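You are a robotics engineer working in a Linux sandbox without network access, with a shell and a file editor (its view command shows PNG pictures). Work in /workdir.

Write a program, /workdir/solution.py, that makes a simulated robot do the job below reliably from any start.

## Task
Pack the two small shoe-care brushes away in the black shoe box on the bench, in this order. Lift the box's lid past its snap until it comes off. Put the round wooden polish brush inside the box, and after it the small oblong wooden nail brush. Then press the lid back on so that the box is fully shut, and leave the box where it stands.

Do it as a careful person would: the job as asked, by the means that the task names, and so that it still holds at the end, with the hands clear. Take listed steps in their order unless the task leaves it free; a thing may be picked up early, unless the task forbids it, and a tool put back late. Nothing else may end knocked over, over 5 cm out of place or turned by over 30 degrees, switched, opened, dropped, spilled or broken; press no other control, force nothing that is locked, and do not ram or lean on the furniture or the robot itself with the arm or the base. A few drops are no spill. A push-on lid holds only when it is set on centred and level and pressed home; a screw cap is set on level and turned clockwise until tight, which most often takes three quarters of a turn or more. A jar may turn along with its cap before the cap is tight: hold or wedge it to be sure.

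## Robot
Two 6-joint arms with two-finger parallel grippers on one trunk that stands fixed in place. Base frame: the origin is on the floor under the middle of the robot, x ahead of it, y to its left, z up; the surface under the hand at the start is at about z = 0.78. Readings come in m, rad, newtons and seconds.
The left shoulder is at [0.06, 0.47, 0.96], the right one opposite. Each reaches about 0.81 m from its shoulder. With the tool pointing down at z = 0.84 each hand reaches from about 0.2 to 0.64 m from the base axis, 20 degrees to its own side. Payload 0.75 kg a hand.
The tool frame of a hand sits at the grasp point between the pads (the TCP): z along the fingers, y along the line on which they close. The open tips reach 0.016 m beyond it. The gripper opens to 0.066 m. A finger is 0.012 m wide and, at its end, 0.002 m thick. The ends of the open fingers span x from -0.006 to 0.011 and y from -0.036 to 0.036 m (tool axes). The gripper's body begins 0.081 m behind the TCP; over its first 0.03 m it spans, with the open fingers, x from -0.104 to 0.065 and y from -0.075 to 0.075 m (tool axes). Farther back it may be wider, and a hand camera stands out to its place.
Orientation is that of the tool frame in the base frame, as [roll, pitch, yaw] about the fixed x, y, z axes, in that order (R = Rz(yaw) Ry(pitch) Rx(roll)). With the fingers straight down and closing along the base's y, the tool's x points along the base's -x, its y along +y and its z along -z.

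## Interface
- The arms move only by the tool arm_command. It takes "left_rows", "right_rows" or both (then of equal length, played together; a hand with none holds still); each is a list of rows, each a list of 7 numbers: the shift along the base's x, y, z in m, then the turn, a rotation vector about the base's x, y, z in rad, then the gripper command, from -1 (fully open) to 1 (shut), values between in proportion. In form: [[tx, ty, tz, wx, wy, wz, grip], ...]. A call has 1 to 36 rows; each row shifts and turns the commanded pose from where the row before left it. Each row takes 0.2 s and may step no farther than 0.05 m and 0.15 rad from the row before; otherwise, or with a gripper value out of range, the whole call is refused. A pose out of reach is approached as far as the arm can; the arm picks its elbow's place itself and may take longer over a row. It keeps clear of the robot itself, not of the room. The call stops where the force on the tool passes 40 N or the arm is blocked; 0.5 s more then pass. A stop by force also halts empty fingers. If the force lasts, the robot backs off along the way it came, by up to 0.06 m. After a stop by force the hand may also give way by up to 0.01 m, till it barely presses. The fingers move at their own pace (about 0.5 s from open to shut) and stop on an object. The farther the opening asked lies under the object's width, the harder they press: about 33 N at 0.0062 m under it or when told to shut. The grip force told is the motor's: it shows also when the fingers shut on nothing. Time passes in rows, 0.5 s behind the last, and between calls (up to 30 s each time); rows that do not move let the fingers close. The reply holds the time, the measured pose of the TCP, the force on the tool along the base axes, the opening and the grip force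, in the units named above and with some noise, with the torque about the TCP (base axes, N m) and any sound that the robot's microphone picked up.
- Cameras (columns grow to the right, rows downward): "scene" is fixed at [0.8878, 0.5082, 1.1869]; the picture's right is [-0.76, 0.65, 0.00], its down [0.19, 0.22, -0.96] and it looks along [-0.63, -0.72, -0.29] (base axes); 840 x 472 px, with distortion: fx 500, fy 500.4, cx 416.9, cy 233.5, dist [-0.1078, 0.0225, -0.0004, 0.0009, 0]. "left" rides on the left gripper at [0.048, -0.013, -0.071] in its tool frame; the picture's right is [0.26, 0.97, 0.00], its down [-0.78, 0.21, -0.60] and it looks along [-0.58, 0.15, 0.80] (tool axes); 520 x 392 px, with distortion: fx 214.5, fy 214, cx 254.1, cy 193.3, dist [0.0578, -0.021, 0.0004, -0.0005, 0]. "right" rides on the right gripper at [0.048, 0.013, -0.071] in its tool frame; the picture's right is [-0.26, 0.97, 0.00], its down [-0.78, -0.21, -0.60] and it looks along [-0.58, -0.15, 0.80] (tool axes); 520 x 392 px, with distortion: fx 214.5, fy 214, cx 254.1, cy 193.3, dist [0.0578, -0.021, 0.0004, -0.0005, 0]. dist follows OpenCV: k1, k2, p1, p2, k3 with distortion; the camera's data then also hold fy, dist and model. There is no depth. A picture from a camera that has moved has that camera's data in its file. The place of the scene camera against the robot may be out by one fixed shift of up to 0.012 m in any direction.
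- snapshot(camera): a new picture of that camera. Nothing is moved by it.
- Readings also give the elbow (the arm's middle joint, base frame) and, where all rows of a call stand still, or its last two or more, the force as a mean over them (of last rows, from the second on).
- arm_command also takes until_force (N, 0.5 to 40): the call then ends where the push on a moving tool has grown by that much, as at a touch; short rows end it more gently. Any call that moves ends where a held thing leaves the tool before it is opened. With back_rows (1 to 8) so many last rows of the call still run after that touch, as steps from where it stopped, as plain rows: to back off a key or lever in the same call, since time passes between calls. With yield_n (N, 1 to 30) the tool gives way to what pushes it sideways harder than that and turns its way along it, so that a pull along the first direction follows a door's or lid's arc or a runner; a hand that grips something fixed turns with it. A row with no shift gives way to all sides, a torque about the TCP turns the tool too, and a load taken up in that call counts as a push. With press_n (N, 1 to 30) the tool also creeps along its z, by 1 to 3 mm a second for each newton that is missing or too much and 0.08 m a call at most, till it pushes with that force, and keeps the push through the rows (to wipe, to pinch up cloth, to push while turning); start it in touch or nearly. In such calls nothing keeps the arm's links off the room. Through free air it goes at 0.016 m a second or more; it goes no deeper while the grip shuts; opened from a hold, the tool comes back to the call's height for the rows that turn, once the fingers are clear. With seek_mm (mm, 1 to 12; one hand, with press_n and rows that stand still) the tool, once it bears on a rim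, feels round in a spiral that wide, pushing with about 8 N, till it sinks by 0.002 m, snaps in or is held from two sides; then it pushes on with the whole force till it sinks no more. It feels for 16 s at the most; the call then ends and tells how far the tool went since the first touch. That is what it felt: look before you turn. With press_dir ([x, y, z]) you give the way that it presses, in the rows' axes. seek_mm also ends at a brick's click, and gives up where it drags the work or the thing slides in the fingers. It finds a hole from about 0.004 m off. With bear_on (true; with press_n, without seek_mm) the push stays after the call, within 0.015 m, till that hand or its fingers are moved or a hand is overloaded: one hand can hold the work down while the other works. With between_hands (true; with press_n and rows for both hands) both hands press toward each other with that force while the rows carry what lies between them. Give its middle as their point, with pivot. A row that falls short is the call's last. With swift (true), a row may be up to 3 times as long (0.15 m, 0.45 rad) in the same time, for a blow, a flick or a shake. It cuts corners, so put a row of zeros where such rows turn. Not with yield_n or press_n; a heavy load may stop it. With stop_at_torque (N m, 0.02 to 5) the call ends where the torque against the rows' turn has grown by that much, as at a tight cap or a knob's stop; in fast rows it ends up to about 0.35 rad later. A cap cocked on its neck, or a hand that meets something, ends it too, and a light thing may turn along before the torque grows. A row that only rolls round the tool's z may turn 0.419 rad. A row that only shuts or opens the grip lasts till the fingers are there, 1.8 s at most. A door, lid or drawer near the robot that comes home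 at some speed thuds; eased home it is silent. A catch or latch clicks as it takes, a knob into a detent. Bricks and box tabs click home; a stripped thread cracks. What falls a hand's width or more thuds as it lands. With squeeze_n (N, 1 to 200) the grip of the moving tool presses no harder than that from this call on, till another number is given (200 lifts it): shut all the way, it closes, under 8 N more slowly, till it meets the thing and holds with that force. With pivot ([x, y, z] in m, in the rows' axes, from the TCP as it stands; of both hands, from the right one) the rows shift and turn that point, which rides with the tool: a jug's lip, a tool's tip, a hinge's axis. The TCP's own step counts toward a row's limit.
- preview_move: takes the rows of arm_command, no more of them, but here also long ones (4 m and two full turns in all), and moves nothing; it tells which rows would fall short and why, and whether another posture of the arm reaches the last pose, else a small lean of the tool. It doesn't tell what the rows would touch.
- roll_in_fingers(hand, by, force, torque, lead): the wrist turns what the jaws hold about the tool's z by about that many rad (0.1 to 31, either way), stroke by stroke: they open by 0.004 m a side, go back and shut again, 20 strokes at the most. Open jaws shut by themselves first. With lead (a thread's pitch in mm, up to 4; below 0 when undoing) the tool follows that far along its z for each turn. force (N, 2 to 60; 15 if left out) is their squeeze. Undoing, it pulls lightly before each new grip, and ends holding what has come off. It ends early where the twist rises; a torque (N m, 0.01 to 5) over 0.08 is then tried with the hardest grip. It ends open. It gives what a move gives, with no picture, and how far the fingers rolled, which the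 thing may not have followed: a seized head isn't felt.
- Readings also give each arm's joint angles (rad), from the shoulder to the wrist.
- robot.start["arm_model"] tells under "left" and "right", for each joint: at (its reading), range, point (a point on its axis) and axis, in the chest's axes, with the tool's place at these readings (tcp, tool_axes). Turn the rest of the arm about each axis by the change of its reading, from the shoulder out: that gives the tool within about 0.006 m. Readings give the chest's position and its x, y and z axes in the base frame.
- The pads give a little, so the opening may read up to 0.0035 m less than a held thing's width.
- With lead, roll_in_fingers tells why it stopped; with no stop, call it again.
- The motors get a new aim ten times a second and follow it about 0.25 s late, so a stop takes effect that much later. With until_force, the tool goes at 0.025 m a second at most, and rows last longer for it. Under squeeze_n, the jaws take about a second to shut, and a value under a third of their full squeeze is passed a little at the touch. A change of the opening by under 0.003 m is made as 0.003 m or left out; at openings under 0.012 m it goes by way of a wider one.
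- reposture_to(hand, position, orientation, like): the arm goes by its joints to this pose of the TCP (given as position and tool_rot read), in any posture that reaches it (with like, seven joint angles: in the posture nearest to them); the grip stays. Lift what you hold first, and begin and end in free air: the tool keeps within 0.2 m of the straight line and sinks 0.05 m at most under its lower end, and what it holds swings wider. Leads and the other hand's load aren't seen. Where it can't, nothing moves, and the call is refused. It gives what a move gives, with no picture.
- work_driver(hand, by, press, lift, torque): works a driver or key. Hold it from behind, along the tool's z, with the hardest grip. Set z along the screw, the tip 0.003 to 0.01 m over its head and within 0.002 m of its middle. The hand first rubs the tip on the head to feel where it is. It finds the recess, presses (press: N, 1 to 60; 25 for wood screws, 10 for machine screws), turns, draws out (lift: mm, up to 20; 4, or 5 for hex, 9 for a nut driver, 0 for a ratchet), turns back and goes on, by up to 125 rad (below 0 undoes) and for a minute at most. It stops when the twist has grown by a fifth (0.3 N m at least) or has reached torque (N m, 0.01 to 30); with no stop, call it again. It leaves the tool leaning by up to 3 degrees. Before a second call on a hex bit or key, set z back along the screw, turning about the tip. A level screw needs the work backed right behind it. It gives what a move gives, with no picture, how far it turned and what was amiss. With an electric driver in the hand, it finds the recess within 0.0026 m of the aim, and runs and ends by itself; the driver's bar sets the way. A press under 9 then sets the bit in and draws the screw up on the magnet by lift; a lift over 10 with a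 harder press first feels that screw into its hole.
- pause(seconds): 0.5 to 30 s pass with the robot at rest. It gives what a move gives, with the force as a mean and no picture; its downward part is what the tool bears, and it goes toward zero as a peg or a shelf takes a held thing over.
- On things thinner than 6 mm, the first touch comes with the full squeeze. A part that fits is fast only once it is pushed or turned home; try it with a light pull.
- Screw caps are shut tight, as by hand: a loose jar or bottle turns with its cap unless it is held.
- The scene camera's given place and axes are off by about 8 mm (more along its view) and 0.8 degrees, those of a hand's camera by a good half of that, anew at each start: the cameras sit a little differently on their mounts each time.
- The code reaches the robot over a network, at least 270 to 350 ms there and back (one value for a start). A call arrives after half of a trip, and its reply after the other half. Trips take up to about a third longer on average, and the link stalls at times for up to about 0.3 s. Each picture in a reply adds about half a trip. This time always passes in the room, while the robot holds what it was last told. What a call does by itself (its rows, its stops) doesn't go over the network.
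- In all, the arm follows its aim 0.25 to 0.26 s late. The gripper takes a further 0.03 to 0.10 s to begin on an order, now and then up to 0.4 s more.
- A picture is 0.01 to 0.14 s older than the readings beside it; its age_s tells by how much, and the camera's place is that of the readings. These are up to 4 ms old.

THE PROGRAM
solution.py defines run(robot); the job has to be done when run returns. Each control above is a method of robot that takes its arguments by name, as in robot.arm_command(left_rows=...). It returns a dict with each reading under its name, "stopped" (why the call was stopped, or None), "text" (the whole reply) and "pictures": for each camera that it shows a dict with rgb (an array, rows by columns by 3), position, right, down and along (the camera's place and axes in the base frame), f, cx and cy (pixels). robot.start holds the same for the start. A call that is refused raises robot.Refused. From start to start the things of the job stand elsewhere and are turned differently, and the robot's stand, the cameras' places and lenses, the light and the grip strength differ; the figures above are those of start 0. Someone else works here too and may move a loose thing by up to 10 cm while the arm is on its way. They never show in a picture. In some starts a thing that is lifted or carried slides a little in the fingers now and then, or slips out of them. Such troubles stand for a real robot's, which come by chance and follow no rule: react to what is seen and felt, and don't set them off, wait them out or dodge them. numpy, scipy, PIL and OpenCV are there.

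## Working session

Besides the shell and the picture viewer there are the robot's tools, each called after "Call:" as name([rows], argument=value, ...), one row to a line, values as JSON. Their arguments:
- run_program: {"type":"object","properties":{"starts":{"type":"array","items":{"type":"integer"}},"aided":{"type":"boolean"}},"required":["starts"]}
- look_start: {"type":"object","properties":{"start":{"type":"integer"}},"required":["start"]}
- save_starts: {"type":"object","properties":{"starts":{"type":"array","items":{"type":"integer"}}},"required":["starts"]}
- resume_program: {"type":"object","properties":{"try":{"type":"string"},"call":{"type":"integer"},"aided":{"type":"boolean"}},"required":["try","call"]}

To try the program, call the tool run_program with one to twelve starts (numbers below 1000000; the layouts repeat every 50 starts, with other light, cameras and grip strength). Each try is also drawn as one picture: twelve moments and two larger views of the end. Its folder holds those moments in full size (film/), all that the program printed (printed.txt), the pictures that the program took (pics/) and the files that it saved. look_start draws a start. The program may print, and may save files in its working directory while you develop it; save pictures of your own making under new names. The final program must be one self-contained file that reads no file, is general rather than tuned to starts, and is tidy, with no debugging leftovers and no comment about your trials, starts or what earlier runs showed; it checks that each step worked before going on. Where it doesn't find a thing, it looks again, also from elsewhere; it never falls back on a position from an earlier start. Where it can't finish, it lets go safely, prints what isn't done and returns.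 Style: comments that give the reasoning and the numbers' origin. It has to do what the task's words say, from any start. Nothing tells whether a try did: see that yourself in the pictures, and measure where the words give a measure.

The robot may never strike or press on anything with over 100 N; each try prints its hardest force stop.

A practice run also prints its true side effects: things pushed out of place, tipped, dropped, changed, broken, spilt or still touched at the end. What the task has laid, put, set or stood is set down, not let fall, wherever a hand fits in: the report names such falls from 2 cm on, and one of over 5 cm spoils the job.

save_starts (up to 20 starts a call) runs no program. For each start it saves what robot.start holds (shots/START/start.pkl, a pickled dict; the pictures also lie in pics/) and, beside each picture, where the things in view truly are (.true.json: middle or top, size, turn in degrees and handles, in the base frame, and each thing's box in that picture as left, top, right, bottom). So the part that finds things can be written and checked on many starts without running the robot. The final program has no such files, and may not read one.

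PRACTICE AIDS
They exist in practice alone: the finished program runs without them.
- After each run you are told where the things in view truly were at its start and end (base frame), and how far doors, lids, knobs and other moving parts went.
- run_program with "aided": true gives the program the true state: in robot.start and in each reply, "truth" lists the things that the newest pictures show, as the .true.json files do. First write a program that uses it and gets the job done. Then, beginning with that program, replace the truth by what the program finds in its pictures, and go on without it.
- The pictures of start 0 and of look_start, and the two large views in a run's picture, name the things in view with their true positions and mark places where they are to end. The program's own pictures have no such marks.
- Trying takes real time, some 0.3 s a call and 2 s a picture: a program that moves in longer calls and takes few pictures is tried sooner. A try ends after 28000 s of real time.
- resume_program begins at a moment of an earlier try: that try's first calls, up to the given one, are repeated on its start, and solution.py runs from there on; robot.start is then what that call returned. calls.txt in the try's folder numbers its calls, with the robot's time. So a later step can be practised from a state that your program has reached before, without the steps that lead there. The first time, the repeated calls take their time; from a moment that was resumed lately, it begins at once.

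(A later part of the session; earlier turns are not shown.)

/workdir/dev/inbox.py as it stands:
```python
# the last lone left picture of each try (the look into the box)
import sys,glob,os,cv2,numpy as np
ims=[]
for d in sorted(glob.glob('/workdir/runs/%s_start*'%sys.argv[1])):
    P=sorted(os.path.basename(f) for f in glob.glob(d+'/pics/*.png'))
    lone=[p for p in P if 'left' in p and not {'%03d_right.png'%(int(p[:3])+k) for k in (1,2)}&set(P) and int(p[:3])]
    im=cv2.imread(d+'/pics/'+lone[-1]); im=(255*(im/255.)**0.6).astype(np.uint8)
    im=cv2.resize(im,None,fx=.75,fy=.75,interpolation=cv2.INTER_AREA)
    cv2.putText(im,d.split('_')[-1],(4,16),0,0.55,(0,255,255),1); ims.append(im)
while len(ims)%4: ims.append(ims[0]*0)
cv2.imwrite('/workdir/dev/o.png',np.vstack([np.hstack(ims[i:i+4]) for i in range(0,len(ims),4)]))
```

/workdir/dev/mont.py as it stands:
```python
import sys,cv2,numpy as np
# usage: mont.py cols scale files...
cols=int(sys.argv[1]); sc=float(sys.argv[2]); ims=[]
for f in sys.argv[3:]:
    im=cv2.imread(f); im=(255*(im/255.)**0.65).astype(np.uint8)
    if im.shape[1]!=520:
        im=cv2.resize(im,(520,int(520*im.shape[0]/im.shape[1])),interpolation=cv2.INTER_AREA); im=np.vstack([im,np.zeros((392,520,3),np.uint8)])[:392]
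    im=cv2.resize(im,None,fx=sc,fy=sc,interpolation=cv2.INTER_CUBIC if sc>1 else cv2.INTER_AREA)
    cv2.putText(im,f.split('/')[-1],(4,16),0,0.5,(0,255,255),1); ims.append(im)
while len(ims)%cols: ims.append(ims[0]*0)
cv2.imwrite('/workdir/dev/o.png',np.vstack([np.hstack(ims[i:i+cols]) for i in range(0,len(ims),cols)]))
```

View /workdir/dev/o.png

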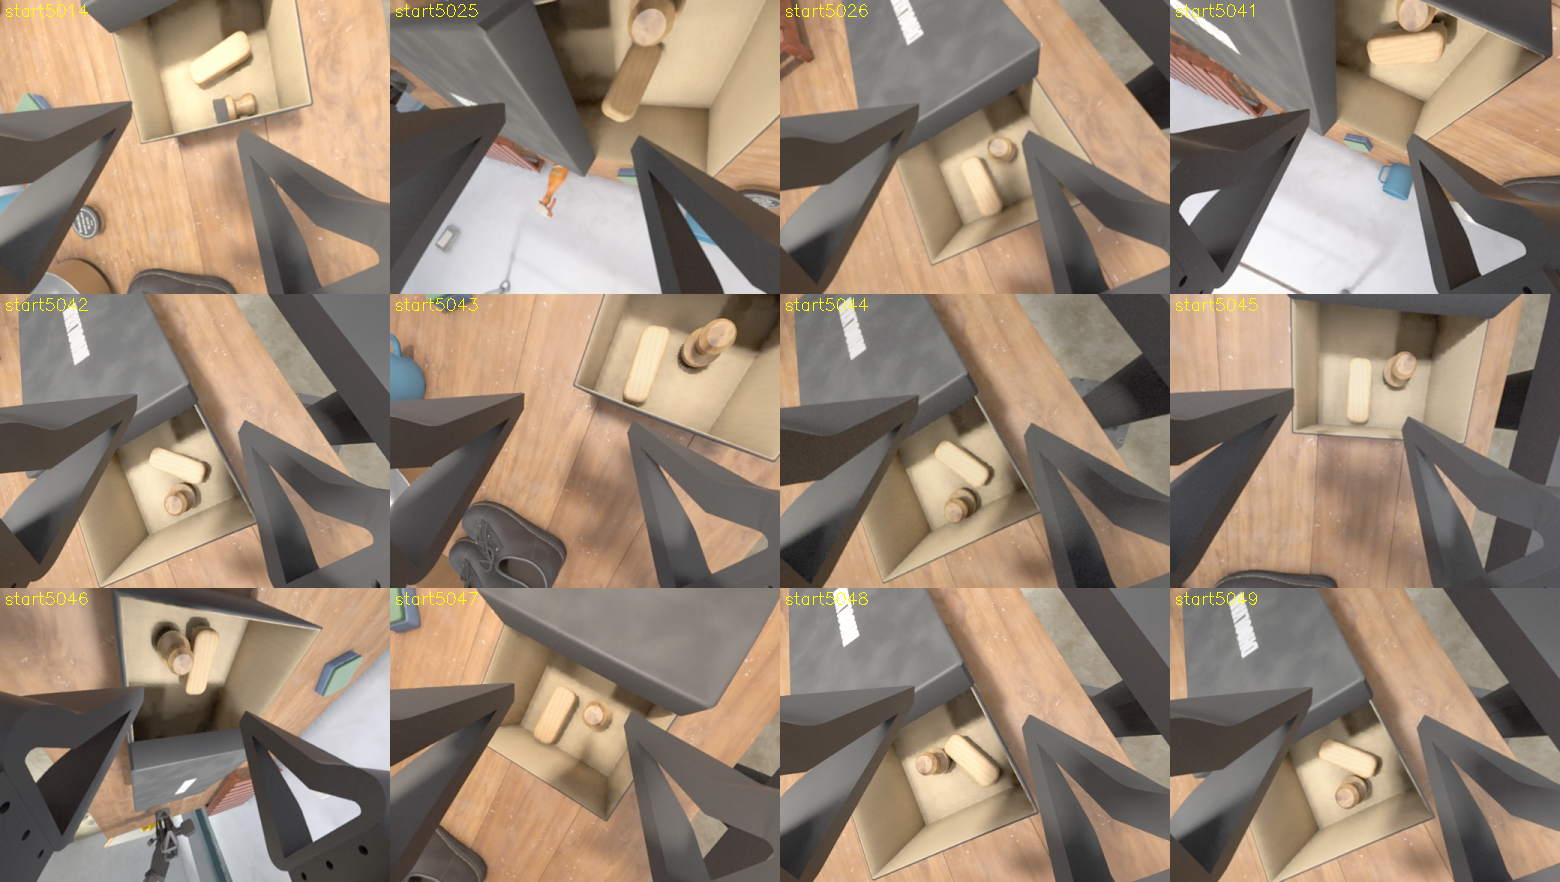

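```bash
cd /workdir; ls runs/065_start5044 runs/065_start5044/film; sed -n 55,105p runs/065_start5044/calls.txt | cut -c1-220
```

```text
runs/065_start5044:
calls.txt
film
film.png
pics
printed.txt
solution.py

runs/065_start5044/film:
00_0s.png
01_24s.png
02_42s.png
03_55s.png
04_74s.png
05_93s.png
06_113s.png
07_141s.png
08_180s.png
09_200s.png
10_239s.png
11_277s.png
55 87.9 s arm_command
56 90.1 s arm_command
57 90.5 s snapshot
58 91.0 s snapshot
59 92.9 s arm_command
60 96.4 s arm_command
61 98.0 s arm_command
62 101.3 s arm_command
63 102.7 s arm_command
64 104.4 s arm_command
65 105.9 s arm_command
66 108.5 s arm_command
67 108.9 s snapshot
68 109.4 s snapshot
69 112.7 s arm_command
70 113.0 s snapshot
71 118.2 s arm_command
72 118.6 s snapshot
73 125.6 s arm_command
74 126.0 s snapshot
75 127.8 s arm_command
76 128.2 s snapshot
77 130.4 s arm_command
78 132.2 s arm_command
79 133.8 s arm_command
80 138.9 s arm_command
81 139.2 s snapshot
82 139.7 s snapshot
83 141.4 s arm_command
84 142.4 s arm_command
85 145.5 s arm_command
86 147.6 s arm_command
87 149.2 s arm_command
88 152.1 s arm_command
89 155.5 s arm_command
90 155.9 s snapshot
91 160.6 s arm_command
92 161.0 s snapshot
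93 166.3 s arm_command
94 166.6 s snapshot
95 179.9 s arm_command
96 180.2 s snapshot
97 185.7 s arm_command
98 186.0 s snapshot
99 188.5 s arm_command
100 190.1 s arm_command
101 191.8 s arm_command
102 199.9 s arm_command
103 200.3 s snapshot
104 200.8 s snapshot
105 202.5 s arm_command
```

```bash
cd /workdir; cat src/f_plan.py; cat src/d_things.py
```

```text
# ---------------------------------------------------------------- where to grip and to set down

PAD = np.array([0.004, 0, 0.007])           # the part of the finger pads that grips a brush
WALL = 0.003                                # thickness of the box's walls and floor


def hand_points(opening):
    """Points about 0.01 m apart on the edges of the hand."""
    blocks = HAND + [part[0] for piece in (0, 1) for part in finger_parts(opening, piece)]
    lines = [np.linspace(*corners[[a, b]], int(np.linalg.norm(corners[a] - corners[b]) / 0.01) + 2)
             for corners in blocks for a, b, *_ in EDGES]
    return np.unique(np.concatenate(lines), axis=0)


class Ground:
    """A height map of the bench with the box and its lid, and posts (x, y, radius, top) for the rest.

    All round the box the ground is `around` high.
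    """
    CELL = 0.002
    CORNER = np.array([0.0, -0.5])

    def __init__(self, box, lid, posts, around=0.0):
        self.box, self.grown = box, {}
        xy = np.moveaxis(np.mgrid[:450, :550], 0, -1) * self.CELL + self.CORNER
        beyond = (np.abs((xy - box.p[:2]) @ box.R[:2, :2]) - BOX[:2] / 2).max(-1)
        self.heights = np.where(beyond > 0, around, np.where(beyond < -WALL, WALL, BOX[2])).astype(np.float32)
        corners = (box * lid).at(LID_PART[0])
        outline = cv2.convexHull(np.rint((corners[:, :2] - self.CORNER) / self.CELL)[:, ::-1].astype(np.int32))
        cv2.fillConvexPoly(self.heights, outline, corners[:, 2].max() - BENCH)
        for x, y, radius, top in posts:
            i, j = np.rint(([x, y] - self.CORNER) / self.CELL).astype(int)
            post = cv2.circle(np.zeros_like(self.heights), (j, i), int(radius / self.CELL), top - BENCH, -1)
            self.heights = np.maximum(self.heights, post)

    def lowest(self, points, spots, margin):
        """How low a body can come straight down over each spot, keeping `margin` to the sides.

        `points` (..., 3) are the body's, from its origin; `spots` (..., 2) are for that origin.
        """
        if margin not in self.grown:
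            disc = cv2.getStructuringElement(cv2.MORPH_ELLIPSE, (2 * round(margin / self.CELL) + 1,) * 2)
            self.grown[margin] = BENCH + cv2.dilate(self.heights + (self.heights > 0.02) * margin / 2, disc)
        cells = np.rint((points[..., :2] + spots[..., None, :] - self.CORNER) / self.CELL).astype(int)
        i, j = np.moveaxis(cells.clip(0, np.array(self.heights.shape) - 1), -1, 0)
        return (self.grown[margin][i, j] - points[..., 2]).max(-1)


def clutter(view, find):
    """Posts for what is not bench round a brush. None of it is taken to be higher than a shoe."""
    # A leaning hand spans up to 0.2 m from the brush. Under x = 0.3 the floor would pass for clutter.
    points = np.mgrid[-0.2:0.201:0.01, -0.2:0.201:0.01, 0:1].reshape(3, -1).T + find.spot
    points = points[points[:, 0] > 0.3]
    own = cv2.dilate(np.maximum(*silhouette(view, find.brush, find.pose)), np.ones((21, 21)))
    brown, seen = view.sample(np.maximum(cv2.blur(view.brown, (5, 5)), own), points[None])
    return [(x, y, 0.006, BENCH + 0.1) for x, y, _ in points[(seen & (brown < 0.15))[0]]]


def posts_for(brush, pose):
    """Posts that cover a brush."""
    points = pose.at(brush.points)
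    spine = pose.at(brush.middle + np.outer([-0.03, 0, 0.03], brush.axis))
    return [(x, y, 0.022, points[:, 2].max()) for x, y in np.unique(spine[:, :2].round(3), axis=0)]


def leaning(yaw, forward, sideways):
    """Tool axes for fingers that point down but for a lean about the tool's y and x (degrees)."""
    return Rotation.from_euler("ZYX", np.stack([yaw, forward + 180, sideways], -1), degrees=True).as_matrix()


def reaches(arm, p, R, reach=REACH - 0.004):
    """Whether the hand gets there, with its roll clear of the stop: half a turn from its camera facing the arm."""
    facing = dots(units((p - arm.shoulder)[..., :2]), units(R[..., :2, 0]))
    return (arm.stretch(p, R) < reach) & (facing < 0.85) & (arm.bend(p, R) > 0.3)


def turned_by(R, points):
    return np.swapaxes(R @ points.T, -1, -2)


class Places:
    """Hand poses in the box's open half, each as low as the hand fits.

    The left arm barely reaches into a box that stands to the right. It has to lean, and its
    camera then comes down on the rim, so a few degrees decide how low a brush can be let go.
    """
    # A place is x and y in the box's frame, and the three angles of `leaning`.
    GRID = np.mgrid[-0.06:0.061:0.01, 0.03:0.131:0.01, 0:360:15, -40:41:10, -20:21:10].reshape(5, -1).T
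    STEPS = np.array([0.01, 0.01, 15, 10, 10])

    def __init__(self, arm, ground, opening):
        self.arm, self.ground, self.points = arm, ground, hand_points(opening)
        rated = np.concatenate([self.rate(part) for part in np.array_split(self.GRID, 100)])
        rated, random = rated[np.argsort(rated[:, 5:].sum(1))[:3000]], np.random.default_rng(0)
        # Each of the lowest places is bettered on its own, so that they stay as varied as they are.
        for _ in range(12):
            tries = self.rate(rated[:, :5] + 0.3 * self.STEPS * random.standard_normal((len(rated), 5)))
            rated = np.where(tries[:, 5:].sum(1, keepdims=True) < rated[:, 5:].sum(1, keepdims=True), tries, rated)
        self.varied = rated
        # For each spot of the grid, how low the hand still gets once a brush stands there.
        spots = np.unique(self.GRID[:, :2], axis=0)
        free = np.linalg.norm(spots[:, None] - rated[:, :2], axis=-1) > 0.065
        left_over = np.where(free, rated[:, 5], 1).min(1)
        self.loss = NearestNDInterpolator(spots, left_over - left_over.min())

    def frames(self, places):
        return self.ground.box.at(places[:, :2] @ [X, Y] + 0.07 * Z), leaning(*places[:, 2:5].T)

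    def rate(self, places):
        """The places, each with its lowest height (2 m if out of reach) and a charge (m) for awkwardness."""
        spots, R = self.frames(places)
        near = reaches(self.arm, spots, R)
        points = turned_by(R[near], self.points)
        tight, roomy = np.full((2, len(places)), 2.0)
        tight[near], roomy[near] = (self.ground.lowest(points, spots[near, :2], margin) for margin in (0.006, 0.012))
        heights = np.where(roomy < tight + 0.006, roomy, tight)
        charges = (0.006 * (heights < roomy) + np.abs(places[:, 3:5]) @ [0.0001, 0.0002]
                   + 0.15 * (self.arm.stretch(spots, R) - EASY_REACH).clip(0))
        return np.c_[places, heights, charges]

    def costs(self, rated, brush, held):
        """Costs and hand heights for setting down a brush that lies at `held` in the tool frame.

        The cost is how far its middle sinks when let go, plus the charges.
        """
        spots, R = self.frames(rated)
        points = turned_by(R, held.at(brush.probes))
        heights = np.maximum(rated[:, 5], self.ground.lowest(points, spots[:, :2], 0.008))
        middles = R @ held.at(brush.middle)
        fall = (heights + middles[:, 2] - (BENCH + WALL + brush.middle[2])).clip(0)
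        tilt = np.degrees(np.arccos(np.clip((R @ held.R[:, 2])[:, 2], -1, 1)))
        # A fall weighs the more the longer it is. The round brush topples when it lands aslant.
        costs = fall + 800 * fall ** 3 + rated[:, 6] + np.minimum(tilt, 45) * (0.0008 if brush is ROUND else 0.00005)
        if brush is ROUND:
            # The flatter nail brush, which comes next, has more need of a low hand.
            costs += 2.5 * self.loss(rated[:, :2])
        return costs, heights

    def best(self, brush, held):
        """The best hand pose, found by scattering ever closer round the best so far."""
        rated, random = self.varied, np.random.default_rng(0)
        for spread in (0.5, 0.4, 0.3, 0.2, 0.1):
            rated = rated[np.argsort(self.costs(rated, brush, held)[0])[:50]]
            tries = np.repeat(rated[:, :5], 30, 0) + spread * self.STEPS * random.standard_normal((1500, 5))
            rated = np.r_[rated, self.rate(tries)]
        costs, heights = self.costs(rated, brush, held)
        k = costs.argmin()
        spots, R = self.frames(rated)
        return Pose([*spots[k, :2], heights[k]], R[k])


def hovering(grip, back):
    """A pose on the way down to a grip. Drawn back along its fingers, the hand keeps the brush in view."""
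    return grip.shifted(0.02 * Z - back * grip.R[:, 2])


def best_grip(arm, find, ground, places, failed):
    """The hand pose that grips a brush clear of everything and lets it be set down best."""
    axis = find.pose.R @ find.brush.axis
    heading = np.degrees(np.arctan2(axis[1], axis[0]))
    yaws = range(0, 360, 20) if abs(axis[2]) > 0.9 else (heading, heading + 180)
    points, options = hand_points(min(find.rest.width + 0.024, FULL_OPENING)), []
    for grip, forward, sideways in itertools.product(find.rest.grips, range(-50, 31, 10), (-20, -12, 0, 12, 20)):
        setting_down = None
        for yaw in yaws:
            R = leaning(yaw, forward, sideways)
            hand = Pose(find.pose.at(grip) - R @ PAD, R)
            if not reaches(arm, hand.p, R):
                continue
            way = np.array([hand.p, hovering(hand, 0.025).p, hovering(hand, 0.055).p])
            margins = [m for m in (0.004, 0.01, 0.02) if all(ground.lowest(points @ R.T, way[:, :2], m) < way[:, 2])]
            if not margins:
                continue
            if setting_down is None or len(yaws) == 2:
                setting_down = places.costs(places.varied, find.brush, hand.inverse() * find.pose)[0].min()
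            off_middle = apart(find.pose.at(grip), find.spot)
            # The farthest leans bring the camera or a finger close to the bench: they are for far brushes only.
            lean = 0.0001 * abs(forward) + 0.0005 * abs(sideways) + 0.04 * (forward < -40) + 0.04 * (abs(sideways) > 12)
            options.append((setting_down + lean + 25 * off_middle ** 2
                            + 0.6 * (0.02 - max(margins)) + 0.4 * max(arm.stretch(hand.p, R) - 0.57, 0)
                            + 0.001 * np.linalg.norm(log(R @ arm.pose.R.T))
                            + 0.02 * sum(distance(hand, other) < 0.04 for other in failed), hand))
    return min(options, key=lambda option: option[0])[1] if options else None


# ---------------------------------------------------------------- what the things look like

# The bench's height, and the things' measured sizes.
BENCH = 0.78
BOX = np.array([0.191, 0.311, 0.116])       # across, along, high
LID = np.array([0.199, 0.319, 0.036])
SKIRT = 0.033                               # how far the lid goes down over the rim
SHUT = Pose([0, 0, 0.102])                  # middle of the shut lid over the box's foot
BOX_PART = (cuboid(BOX, [0, 0, BOX[2] / 2]), 0.0, True)
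LID_PART = (cuboid(LID), 0.004)


def over_box(box, points, margin=0.0):
    return np.all(np.abs(box.inverse().at(points))[..., :2] < BOX[:2] / 2 + margin, -1)


def lid_part(pose):
    return pose.at(LID_PART[0]), LID_PART[1]


def astride(shift):
    """The lid slid to the right on the box: its left end stands on the long walls, its top rests
    on the right wall, and its long skirts hang down on either side and guide it."""
    R = turn(X, np.degrees(np.arcsin(SKIRT / (LID[1] / 2 - shift + BOX[1] / 2))))
    return Pose([0, LID[1] / 2 - shift, BOX[2]] - R @ [0, LID[1] / 2, -LID[2] / 2], R)


def shift_of(lid):
    """How far the lid's left end lies to the right of its place on the shut box."""
    return LID[1] / 2 - lid.at([0, LID[1] / 2, -LID[2] / 2])[1]


def lies_like(lid, pose):
    """Whether the lid's corners are all within about a third of a skirt of where that pose has them."""
    return np.linalg.norm(lid.at(LID_PART[0]) - pose.at(LID_PART[0]), axis=1).max() < 0.012


def lies_astride(lid):
    return lies_like(lid, astride(shift_of(lid)))


# Sections through a finger, fitted to its outline in the hand cameras: z, then the range of
# x, then the range of y beyond half the opening (tool axes).
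FINGER = [(0.016, -0.0002, 0.0092, 0.0, 0.002), (-0.02, -0.0126, 0.0166, 0.0033, 0.0172),
          (-0.065, -0.027, 0.030, 0.005, 0.034)]


def finger_parts(opening, piece):
    sections = FINGER[piece:piece + 2]
    return [(np.array([[sections[k][1 + i], side * (opening / 2 + sections[k][3 + j]), sections[k][0]]
                       for i, j, k in SIDES]), 0.0) for side in (-1, 1)]


def span(x, y, z):
    return np.array([[x[i], y[j], z[k]] for i, j, k in SIDES])


# The hand behind the fingers (tool axes): rail, camera, housing, wrist.
HAND = [span((-0.025, 0.025), (-0.075, 0.075), (-0.076, -0.095)),
        span((0.025, 0.065), (-0.026, 0.026), (-0.069, -0.09)),
        span((-0.106, -0.05), (-0.03, 0.03), (-0.083, -0.11)),
        span((-0.03, 0.03), (-0.03, 0.03), (-0.095, -0.16))]
BRUSH_IN_HAND = span((-0.05, 0.055), (-0.02, 0.02), (-0.005, 0.05))
```

```bash
cd /workdir; ls runs/065_start5044/pics | tr '\n' ' '; P=runs/065_start5044/pics; python3 dev/mont.py 3 0.9 $(ls $P/*left.png | tail -16 | head -9)
```

```text
000_left.json 000_left.png 000_right.json 000_right.png 000_scene.json 000_scene.png 002_left.json 002_left.png 003_right.json 003_right.png 006_left.json 006_left.png 007_right.json 007_right.png 009_left.json 009_left.png 010_right.json 010_right.png 029_left.json 029_left.png 030_right.json 030_right.png 032_left.json 032_left.png 033_right.json 033_right.png 037_left.json 037_left.png 038_right.json 038_right.png 043_left.json 043_left.png 044_right.json 044_right.png 061_left.json 061_left.png 062_right.json 062_right.png 064_left.json 064_left.png 065_right.json 065_right.png 070_left.json 070_left.png 071_right.json 071_right.png 083_left.json 083_left.png 084_right.json 084_right.png 087_left.json 087_left.png 089_left.json 089_left.png 092_left.json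 092_left.png 094_left.json 094_left.png 100_left.json 100_left.png 101_right.json 101_right.png 111_left.json 111_left.png 114_left.json 114_left.png 116_left.json 116_left.png 119_left.json 119_left.png 121_left.json 121_left.png 127_left.json 127_left.png 129_right.json 129_right.png 139_left.json 139_left.png 142_left.json 142_left.png 143_right.json 143_right.png 145_left.json 145_left.png 146_right.json 146_right.png 157_left.json 157_left.png 158_right.json 158_right.png 165_left.json 165_left.png 166_right.json 166_right.png 
```

View /workdir/dev/o.png

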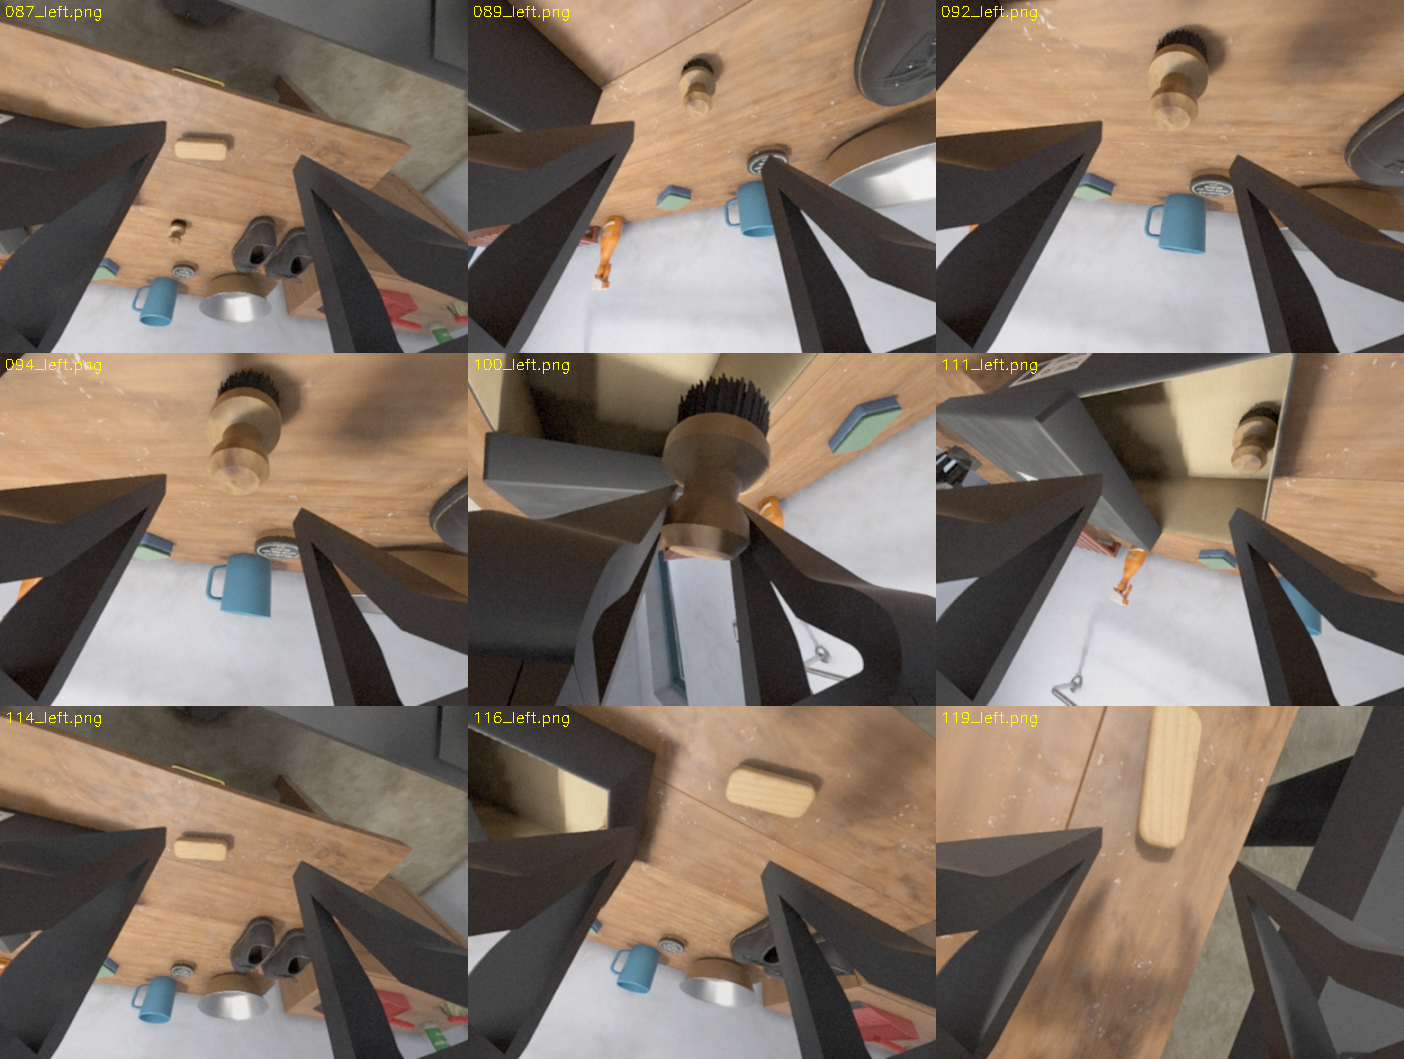

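Call:
run_program(starts=[5000,5001,5002,5003,5004,5005,5006,5007,5008,5009,5010,5011])

```text
start 5000: the program ran to its end; ended at 316 s after 144 calls; force stops 0; side effects: none; picture: runs/066_start5000/film.png
truly, at the start (base frame, m): shoe box middle [0.51, -0.1, 0.838], turned -90.0 degrees; round polish brush middle [0.572, 0.146, 0.811], turned 137.0 degrees; nail brush middle [0.475, 0.135, 0.797], turned 118.0 degrees; box lid middle [0.51, -0.1, 0.882], turned -90.0 degrees
truly, at the end (base frame, m): shoe box middle [0.518, -0.096, 0.838], turned -90.0 degrees; box lid middle [0.518, -0.096, 0.882], turned -91.0 degrees
truly, parts that move: left bench drawer slides from 0 (shut) to 320 (open) mm: 0 at the start, 0 to 0 on the way, 0 at the end
Setback: the nail brush is not where it was
Done.

start 5001: the program ran to its end; ended at 357 s after 162 calls; force stops 3, the hardest at 40 N; side effects: none; picture: runs/066_start5001/film.png
truly, at the start (base frame, m): shoe box middle [0.46, -0.05, 0.838], turned -90.0 degrees; round polish brush middle [0.542, 0.164, 0.811], turned 26.0 degrees; nail brush middle [0.268, 0.145, 0.797], turned 22.0 degrees; box lid middle [0.46, -0.05, 0.882], turned -90.0 degrees
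truly, at the end (base frame, m): shoe box middle [0.458, -0.046, 0.838], turned -89.0 degrees; box lid middle [0.458, -0.046, 0.882], turned -90.0 degrees
truly, parts that move: left bench drawer slides from 0 (shut) to 320 (open) mm: 0 at the start, 0 to 0 on the way, 0 at the end
Setback: the round polish brush is not where it was
Done.

start 5002: the program ran to its end; ended at 301 s after 140 calls; force stops 0; side effects: none; picture: runs/066_start5002/film.png
truly, at the start (base frame, m): shoe box middle [0.46, -0.1, 0.838], turned -90.0 degrees; round polish brush middle [0.579, 0.183, 0.811], turned -55.0 degrees; nail brush middle [0.299, 0.2, 0.797], turned 173.0 degrees; box lid middle [0.46, -0.1, 0.882], turned -90.0 degrees
truly, at the end (base frame, m): shoe box middle [0.458, -0.089, 0.838], turned -90.0 degrees; box lid middle [0.458, -0.089, 0.882], turned -90.0 degrees
Done.

start 5003: the program ran to its end; ended at 332 s after 161 calls; force stops 0; side effects: none; picture: runs/066_start5003/film.png
truly, at the start (base frame, m): shoe box middle [0.46, -0.1, 0.838], turned -90.0 degrees; round polish brush middle [0.607, 0.101, 0.811], turned -43.0 degrees; nail brush middle [0.378, 0.241, 0.797], turned -130.0 degrees; box lid middle [0.46, -0.1, 0.882], turned -90.0 degrees
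truly, at the end (base frame, m): shoe box middle [0.464, -0.093, 0.838], turned -87.0 degrees; box lid middle [0.464, -0.093, 0.882], turned -87.0 degrees
truly, parts that move: left bench drawer slides from 0 (shut) to 320 (open) mm: 0 at the start, 0 to 0 on the way, 0 at the end
Done.

start 5004: the program ran to its end; ended at 290 s after 144 calls; force stops 0; side effects: none; picture: runs/066_start5004/film.png
truly, at the start (base frame, m): shoe box middle [0.46, -0.05, 0.838], turned -90.0 degrees; round polish brush middle [0.646, 0.196, 0.811], turned -56.0 degrees; nail brush middle [0.437, 0.291, 0.797], turned -82.0 degrees; box lid middle [0.46, -0.05, 0.882], turned -90.0 degrees
truly, at the end (base frame, m): shoe box middle [0.46, -0.045, 0.838], turned -89.0 degrees; box lid middle [0.46, -0.045, 0.882], turned -89.0 degrees
Done.

start 5005: the program ran to its end; ended at 297 s after 138 calls; force stops 0; side effects: none; picture: runs/066_start5005/film.png
truly, at the start (base frame, m): shoe box middle [0.51, -0.1, 0.838], turned -90.0 degrees; round polish brush middle [0.586, 0.233, 0.811], turned 57.0 degrees; nail brush middle [0.34, 0.21, 0.797], turned -31.0 degrees; crumb of dried mud middle [0.565, -0.77, 0.786], turned -50.0 degrees; box lid middle [0.51, -0.1, 0.882], turned -90.0 degrees; crumb of dried mud middle [0.556, -0.847, 0.787], turned 30.0 degrees; crumb of dried mud middle [0.578, -0.819, 0.785], turned -10.0 degrees
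truly, at the end (base frame, m): shoe box middle [0.514, -0.1, 0.838], turned -89.0 degrees; box lid middle [0.514, -0.1, 0.882], turned -89.0 degrees
truly, parts that move: left bench drawer slides from 0 (shut) to 320 (open) mm: 0 at the start, 0 to 0 on the way, 0 at the end
Done.

start 5006: the program ran to its end; ended at 329 s after 152 calls; force stops 0; side effects: none; picture: runs/066_start5006/film.png
truly, at the start (base frame, m): shoe box middle [0.51, -0.1, 0.838], turned -90.0 degrees; round polish brush middle [0.575, 0.17, 0.811], turned 170.0 degrees; nail brush middle [0.367, 0.073, 0.797], turned 69.0 degrees; box lid middle [0.51, -0.1, 0.882], turned -90.0 degrees
truly, at the end (base frame, m): shoe box middle [0.511, -0.099, 0.838], turned -90.0 degrees; box lid middle [0.511, -0.099, 0.882], turned -90.0 degrees
truly, parts that move: right bench drawer slides from 0 (shut) to 320 (open) mm: 0 at the start, 0 to 0 on the way, 0 at the end; left bench drawer slides from 0 (shut) to 320 (open) mm: 0 at the start, 0 to 0 on the way, 0 at the end
Setback: the round polish brush is not where it was
Done.

start 5007: the program ran to its end; ended at 284 s after 139 calls; force stops 0; side effects: none; picture: runs/066_start5007/film.png
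truly, at the start (base frame, m): shoe box middle [0.46, -0.05, 0.838], turned -90.0 degrees; round polish brush middle [0.565, 0.31, 0.811], turned -26.0 degrees; nail brush middle [0.4, 0.277, 0.797], turned 147.0 degrees; box lid middle [0.46, -0.05, 0.882], turned -90.0 degrees
truly, at the end (base frame, m): shoe box middle [0.461, -0.048, 0.838], turned -90.0 degrees; box lid middle [0.461, -0.048, 0.882], turned -90.0 degrees
Done.

start 5008: the program ran to its end; ended at 329 s after 151 calls; force stops 0; side effects: none; picture: runs/066_start5008/film.png
truly, at the start (base frame, m): shoe box middle [0.46, -0.1, 0.838], turned -90.0 degrees; round polish brush middle [0.575, 0.146, 0.811], turned 146.0 degrees; nail brush middle [0.344, 0.159, 0.797], turned -160.0 degrees; box lid middle [0.46, -0.1, 0.882], turned -90.0 degrees
truly, at the end (base frame, m): shoe box middle [0.466, -0.102, 0.838], turned -90.0 degrees; box lid middle [0.466, -0.102, 0.882], turned -90.0 degrees
Setback: the round polish brush is not where it was
Done.

start 5009: the program ran to its end; ended at 328 s after 147 calls; force stops 0; side effects: none; picture: runs/066_start5009/film.png
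truly, at the start (base frame, m): shoe box middle [0.46, -0.05, 0.838], turned -90.0 degrees; round polish brush middle [0.517, 0.193, 0.811], turned -172.0 degrees; nail brush middle [0.358, 0.251, 0.797], turned -81.0 degrees; box lid middle [0.46, -0.05, 0.882], turned -90.0 degrees
truly, at the end (base frame, m): shoe box middle [0.466, -0.043, 0.838], turned -90.0 degrees; box lid middle [0.466, -0.043, 0.882], turned -91.0 degrees
Setback: the nail brush is not where it was
Done.

start 5010: the program ran to its end; ended at 299 s after 143 calls; force stops 0; side effects: none; picture: runs/066_start5010/film.png
truly, at the start (base frame, m): shoe box middle [0.46, -0.1, 0.838], turned -90.0 degrees; round polish brush middle [0.568, 0.212, 0.811], turned 108.0 degrees; nail brush middle [0.496, 0.119, 0.797], turned 1.0 degrees; box lid middle [0.46, -0.1, 0.882], turned -90.0 degrees
truly, at the end (base frame, m): shoe box middle [0.463, -0.096, 0.838], turned -91.0 degrees; box lid middle [0.463, -0.096, 0.882], turned -91.0 degrees
truly, parts that move: left bench drawer slides from 0 (shut) to 320 (open) mm: 0 at the start, 0 to 0 on the way, 0 at the end
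Done.

start 5011: the program ran to its end; ended at 327 s after 150 calls; force stops 0; side effects: none; picture: runs/066_start5011/film.png
truly, at the start (base frame, m): shoe box middle [0.46, -0.1, 0.838], turned -90.0 degrees; round polish brush middle [0.589, 0.212, 0.811], turned -110.0 degrees; nail brush middle [0.435, 0.273, 0.797], turned 89.0 degrees; box lid middle [0.46, -0.1, 0.882], turned -90.0 degrees
truly, at the end (base frame, m): shoe box middle [0.462, -0.093, 0.838], turned -91.0 degrees; box lid middle [0.462, -0.093, 0.882], turned -91.0 degrees
truly, parts that move: left bench drawer slides from 0 (shut) to 320 (open) mm: 0 at the start, 0 to 0 on the way, 0 at the end
Setback: stopped in row 4 (left hand): the held thing left the tool
Done.
```

```bash
cd /workdir; python3 dev/inbox.py 066; cat src/b_arm.py; grep -n -i "stop" runs/066_start5001/calls.txt | head
```

```text
# ---------------------------------------------------------------- arms

FULL_OPENING = 0.066
TIP = np.array([0.0045, 0, 0.016])          # midway between the ends of the fingers, in tool axes
DOWN = tool_axes(-Z, Y)
# Distances from shoulder to wrist. Past REACH an arm can no longer be steered, and from
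# EASY_REACH on, the elbow's friction reads as a force of 25 N and more.
FULL_STRETCH, REACH, EASY_REACH = 0.606, 0.594, 0.575
# A joint stands still until its command leads it by this much (rad, shoulder to wrist);
# measured by turning each joint to and fro in small steps.
DEAD_BAND = np.array([0.003, 0.019, 0.008, 0.005, 0.006, 0.006])
STIFFNESS = np.array([135, 350, 450, 100, 180, 60])     # N m a radian, from pressing on the bench
STIR = 0.003           # a joint's turn (rad) over which the lead swings to its other side


class Arm:
    """One arm: kinematics, and commands that lead the wanted pose by the joints' friction."""

    def __init__(self, side, start):
        self.side = side
        model = start["arm_model"][side]
        chest = Pose(start["chest position"], np.array(start["chest axes"]).T)
        self.joints = [j for j, axis in enumerate(model["axis"]) if any(axis)]
        self.axes = [unit(chest.R @ model["axis"][j]) for j in self.joints]
        self.points = [chest.at(model["point"][j]) for j in self.joints]
        self.q_model = np.array(model["at"])[self.joints]
        self.tool_model = chest * Pose(model["tcp"], exp(log(np.array(model["tool_axes"]).T)))
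        self.shoulder, self.wrist = self.points[1], self.tool_model.inverse().at(self.points[4])
        self.read(start)
        self.command = self.reading
        self.sag = np.zeros(6)       # what the command leads by beyond friction, learnt on the way
        self.offset = np.zeros(6)    # true joint angles minus read ones, as the cameras show them
        self.push = np.zeros(3)      # force asked for
        self.gap = FULL_OPENING      # opening asked for
        self.load = None             # pose of what the fingers hold, in the tool frame

    def read(self, reply):
        value = lambda name: np.array(reply[f"{self.side}_{name}"], float)
        self.reading = Pose(value("position"), Rotation.from_euler("xyz", value("tool_rot")).as_matrix())
        self.q = value("joint angles")[self.joints]
        self.opening = float(value("opening"))
        self.grip_force = float(value("gripper_force"))
        self.force = value("contact_force")
        self.J = self.forward(self.q)[1]

    @property
    def pose(self):
        return self.reading.plus(self.J @ self.offset)

    def forward(self, q):
        """Tool pose and Jacobian at joint angles q."""
        link, axes, points = Pose(), [], []
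        for axis, point, angle in zip(self.axes, self.points, q - self.q_model):
            axes.append(link.R @ axis)
            points.append(link.at(point))
            link = link * Pose().turned(exp(axis * angle), point)
        tool = link * self.tool_model
        return tool, np.c_[np.cross(axes, tool.p - np.array(points)), axes].T

    def solve(self, pose, q):
        """Joint angles near q for a pose, and their Jacobian."""
        tool, J = self.forward(q)
        # The last joint takes up the roll first, or a large one would flip the wrist.
        R = tool.R.T @ pose.R
        q = q + np.eye(6)[5] * np.arctan2(R[1, 0] - R[0, 1], R[0, 0] + R[1, 1]) * (J[3:, 5] @ tool.R[:, 2])
        for _ in range(40):
            q[2] = max(q[2], 0.1)                           # the elbow bends one way only
            q[5] = (q[5] + np.pi) % (2 * np.pi) - np.pi     # the hand rolls half a turn either way
            tool, J = self.forward(q)
            miss = pose.minus(tool)
            if np.abs(miss).max() < 1e-4:
                break
            step = np.linalg.solve(J.T @ J + 1e-5 * np.eye(6), J.T @ miss)
            q += step * min(1, 0.3 / np.abs(step).max())
        return q, J

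    def stretch(self, p, R):
        """Distance from shoulder to wrist for tool positions p and orientation R."""
        return np.linalg.norm(p + R @ self.wrist - self.shoulder, axis=-1)

    def bend(self, p, R):
        """Sine of the angle by which the fingers point under the forearm's line.

        Near 0 two axes of the wrist line up, and it would have to whirl to follow a short way.
        """
        way = p + R @ self.wrist - self.shoulder
        length = np.linalg.norm(way, axis=-1, keepdims=True)
        # Upper arm and forearm are equally long.
        pitch = np.arcsin(way[..., 2:] / length) - np.arccos(np.minimum(length / FULL_STRETCH, 1))
        return dots(R[..., 2], units(way * [1, 1, 0]) * np.sin(pitch) - Z * np.cos(pitch))

    def within_reach(self, pose, ahead=0.0):
        """The pose, leant toward the shoulder as far as is needed, about a point `ahead` of the fingers."""
        # Only low down, among the things, is the way the hand leans worth a stretched arm.
        reach = np.interp(pose.p[2], [0.9, 0.97], [REACH, EASY_REACH])
        axis, point = np.cross(pose.R[:, 2], pose.p - self.shoulder), pose.at(ahead * Z)
        for _ in range(120):
            if self.stretch(pose.p, pose.R) <= reach:
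                break
            pose = pose.turned(turn(axis, 0.5), point)
        return pose

    def route(self, *goals):
        """Straight ways to the goals, on which the hand turns as its joints' ranges allow."""
        path, q, p = [], self.q, self.pose.p
        for goal in map(self.within_reach, goals):
            q_goal = self.solve(goal, q)[0]
            n = int(np.abs(q_goal - q).max() / 0.4) + 1
            path += [Pose(p + (goal.p - p) * k / n, self.forward(q + (q_goal - q) * k / n)[0].R)
                     for k in range(1, n)] + [goal]
            q, p = q_goal, goal.p
        return path

    def commands(self, path, push):
        """Commanded poses that make the hand follow the true poses of `path`.

        Each joint's command is put a dead band ahead of it on the side toward which it has to
        turn, and farther by what the force `push` takes, which sets in evenly along the path.
        A hand that only has to stand up to that force gets no lead, so that friction helps it.
        """
        band = DEAD_BAND * (distance(self.pose, path[-1]) > 1e-6)
        q, J = self.solve(self.reading, self.q)
        lead = np.linalg.lstsq(J, self.command.minus(self.reading), rcond=1e-3)[0] - self.sag
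        lead = np.clip(lead - self.push @ J[:3] / STIFFNESS, -DEAD_BAND, DEAD_BAND)
        result = []
        for pose, force in zip(path, np.linspace(self.push, push, len(path) + 1)[1:]):
            pose = self.within_reach(pose)
            J = self.solve(pose.plus(-J @ self.offset), q)[1]
            pose = self.within_reach(pose.plus(-J @ self.offset))
            q_next, J = self.solve(pose, q)
            lead = np.clip(lead + 2 * band * (q_next - q) / STIR, -band, band)
            q = q_next
            result.append(pose.plus(J @ (lead + self.sag + force @ J[:3] / STIFFNESS)))
        self.lead, self.push = lead, np.array(push, float)
        return result

    def learn_sag(self):
        """After a move through free air, what the command leads by beyond friction is sag."""
        J = self.forward(self.q)[1]
        sag = np.linalg.lstsq(J, self.command.minus(self.reading), rcond=1e-3)[0] - self.lead
        self.sag += 0.7 * (np.clip(sag, -0.05, 0.05) - self.sag)


def between(start, goals, step, swing, least=1):
    """Poses from start through the goals, at most `step` m and `swing` rad apart."""
    path = []
    for goal in goals:
        way = goal.minus(start)
        n = max(int(max(np.linalg.norm(way[:3]) / step, np.linalg.norm(way[3:]) / swing)) + 1, least)
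        path += [start.plus(way * k / n) for k in range(1, n + 1)]
        start = goal
    return path


def distance(a, b):
    """How far two poses lie apart; a turn counts as the shift that it gives 0.15 m away."""
    return np.linalg.norm(a.minus(b) * [1, 1, 1, 0.15, 0.15, 0.15])


class Setback(Exception):
    """A step did not work this time."""


class Body:
    """Both arms, moved along paths of true poses."""

    def __init__(self, robot):
        self.robot = robot
        self.left, self.right = Arm("left", robot.start), Arm("right", robot.start)
        self.arms = (self.left, self.right)
        self.sounds = ""

    def listen(self, reply):
        self.sounds += " ".join(line for line in reply["text"].splitlines() if line.startswith("heard"))

    def take(self, reply):
        self.listen(reply)
        for arm in self.arms:
            arm.read(reply)
            # Nothing that is carried here is under 0.02 m thick.
            if arm.opening < 0.018:
                arm.load = None

    def play(self, commands, rest=0):
        """Send commanded poses, one list for each arm that moves; return why they stopped short."""
        rows = {}
        for arm, poses in commands.items():
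            # Rows are limited to 0.05 m and 0.15 rad.
            poses = between(arm.command, poses, 0.048, 0.145)
            grip = float(np.clip(1 - 2 * arm.gap / FULL_OPENING, -1, 1))
            rows[arm] = [[*map(float, b.minus(a)), grip] for a, b in zip([arm.command] + poses, poses)]
            arm.command = poses[-1]
        count = max(map(len, rows.values())) + rest
        for own in rows.values():
            own += [[0.0] * 6 + own[-1][6:]] * (count - len(own))
        for k in range(0, count, 36):
            reply = self.robot.arm_command(**{f"{arm.side}_rows": own[k:k + 36] for arm, own in rows.items()})
            self.take(reply)
            if reply["stopped"] or "as far as the arm can" in reply["text"]:
                for arm in rows:
                    arm.command, arm.push = arm.reading, np.zeros(3)
                return reply["stopped"] or "a pose was out of reach"
        return None

    def move(self, goals, step=0.03, swing=0.11, least=1, push=None, touching=False, rest=0):
        """Move arms through their goals ({arm: pose or poses}), `step` m and `swing` rad a row."""
        paths = {arm: between(arm.pose, poses if isinstance(poses, list) else [poses], step, swing, least)
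                 for arm, poses in goals.items()}
        for restarts in itertools.count():
            stop = self.play({arm: arm.commands(path, (push or {}).get(arm, np.zeros(3)))
                              for arm, path in paths.items()}, rest)
            if not stop:
                break
            # A stretched arm's own friction can pass the force limit; a real load bears it up.
            friction = "force" in stop and any(arm.stretch(arm.pose.p, arm.pose.R) > EASY_REACH - 0.01
                                               and arm.force[2] < 20 for arm in goals)
            if push or not friction or restarts == 3:
                raise Setback(stop.split(";")[0])
            for arm, path in paths.items():
                paths[arm] = path[np.argmin([distance(pose, arm.pose) for pose in path]):]
        if not (touching or push):
            for arm in goals:
                arm.learn_sag()

    def settle(self, goals, within=0.002, **options):
        """Move, then correct until the readings agree with the goals."""
        self.move(goals, **options)
        ends = {arm: arm.within_reach(poses[-1] if isinstance(poses, list) else poses)
                for arm, poses in goals.items()}
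        for _ in range(3):
            off = {arm: pose for arm, pose in ends.items() if distance(pose, arm.pose) > within}
            if not off:
                break
            # Friction reads as 14 N upward at the most.
            if any(arm.force[2] > 18 for arm in off):
                raise Setback("a hand has come down on something")
            self.move(off)

    def set_gap(self, arm, gap):
        arm.gap, arm.load = gap, None
        self.play({arm: [arm.command]}, rest=2)
```

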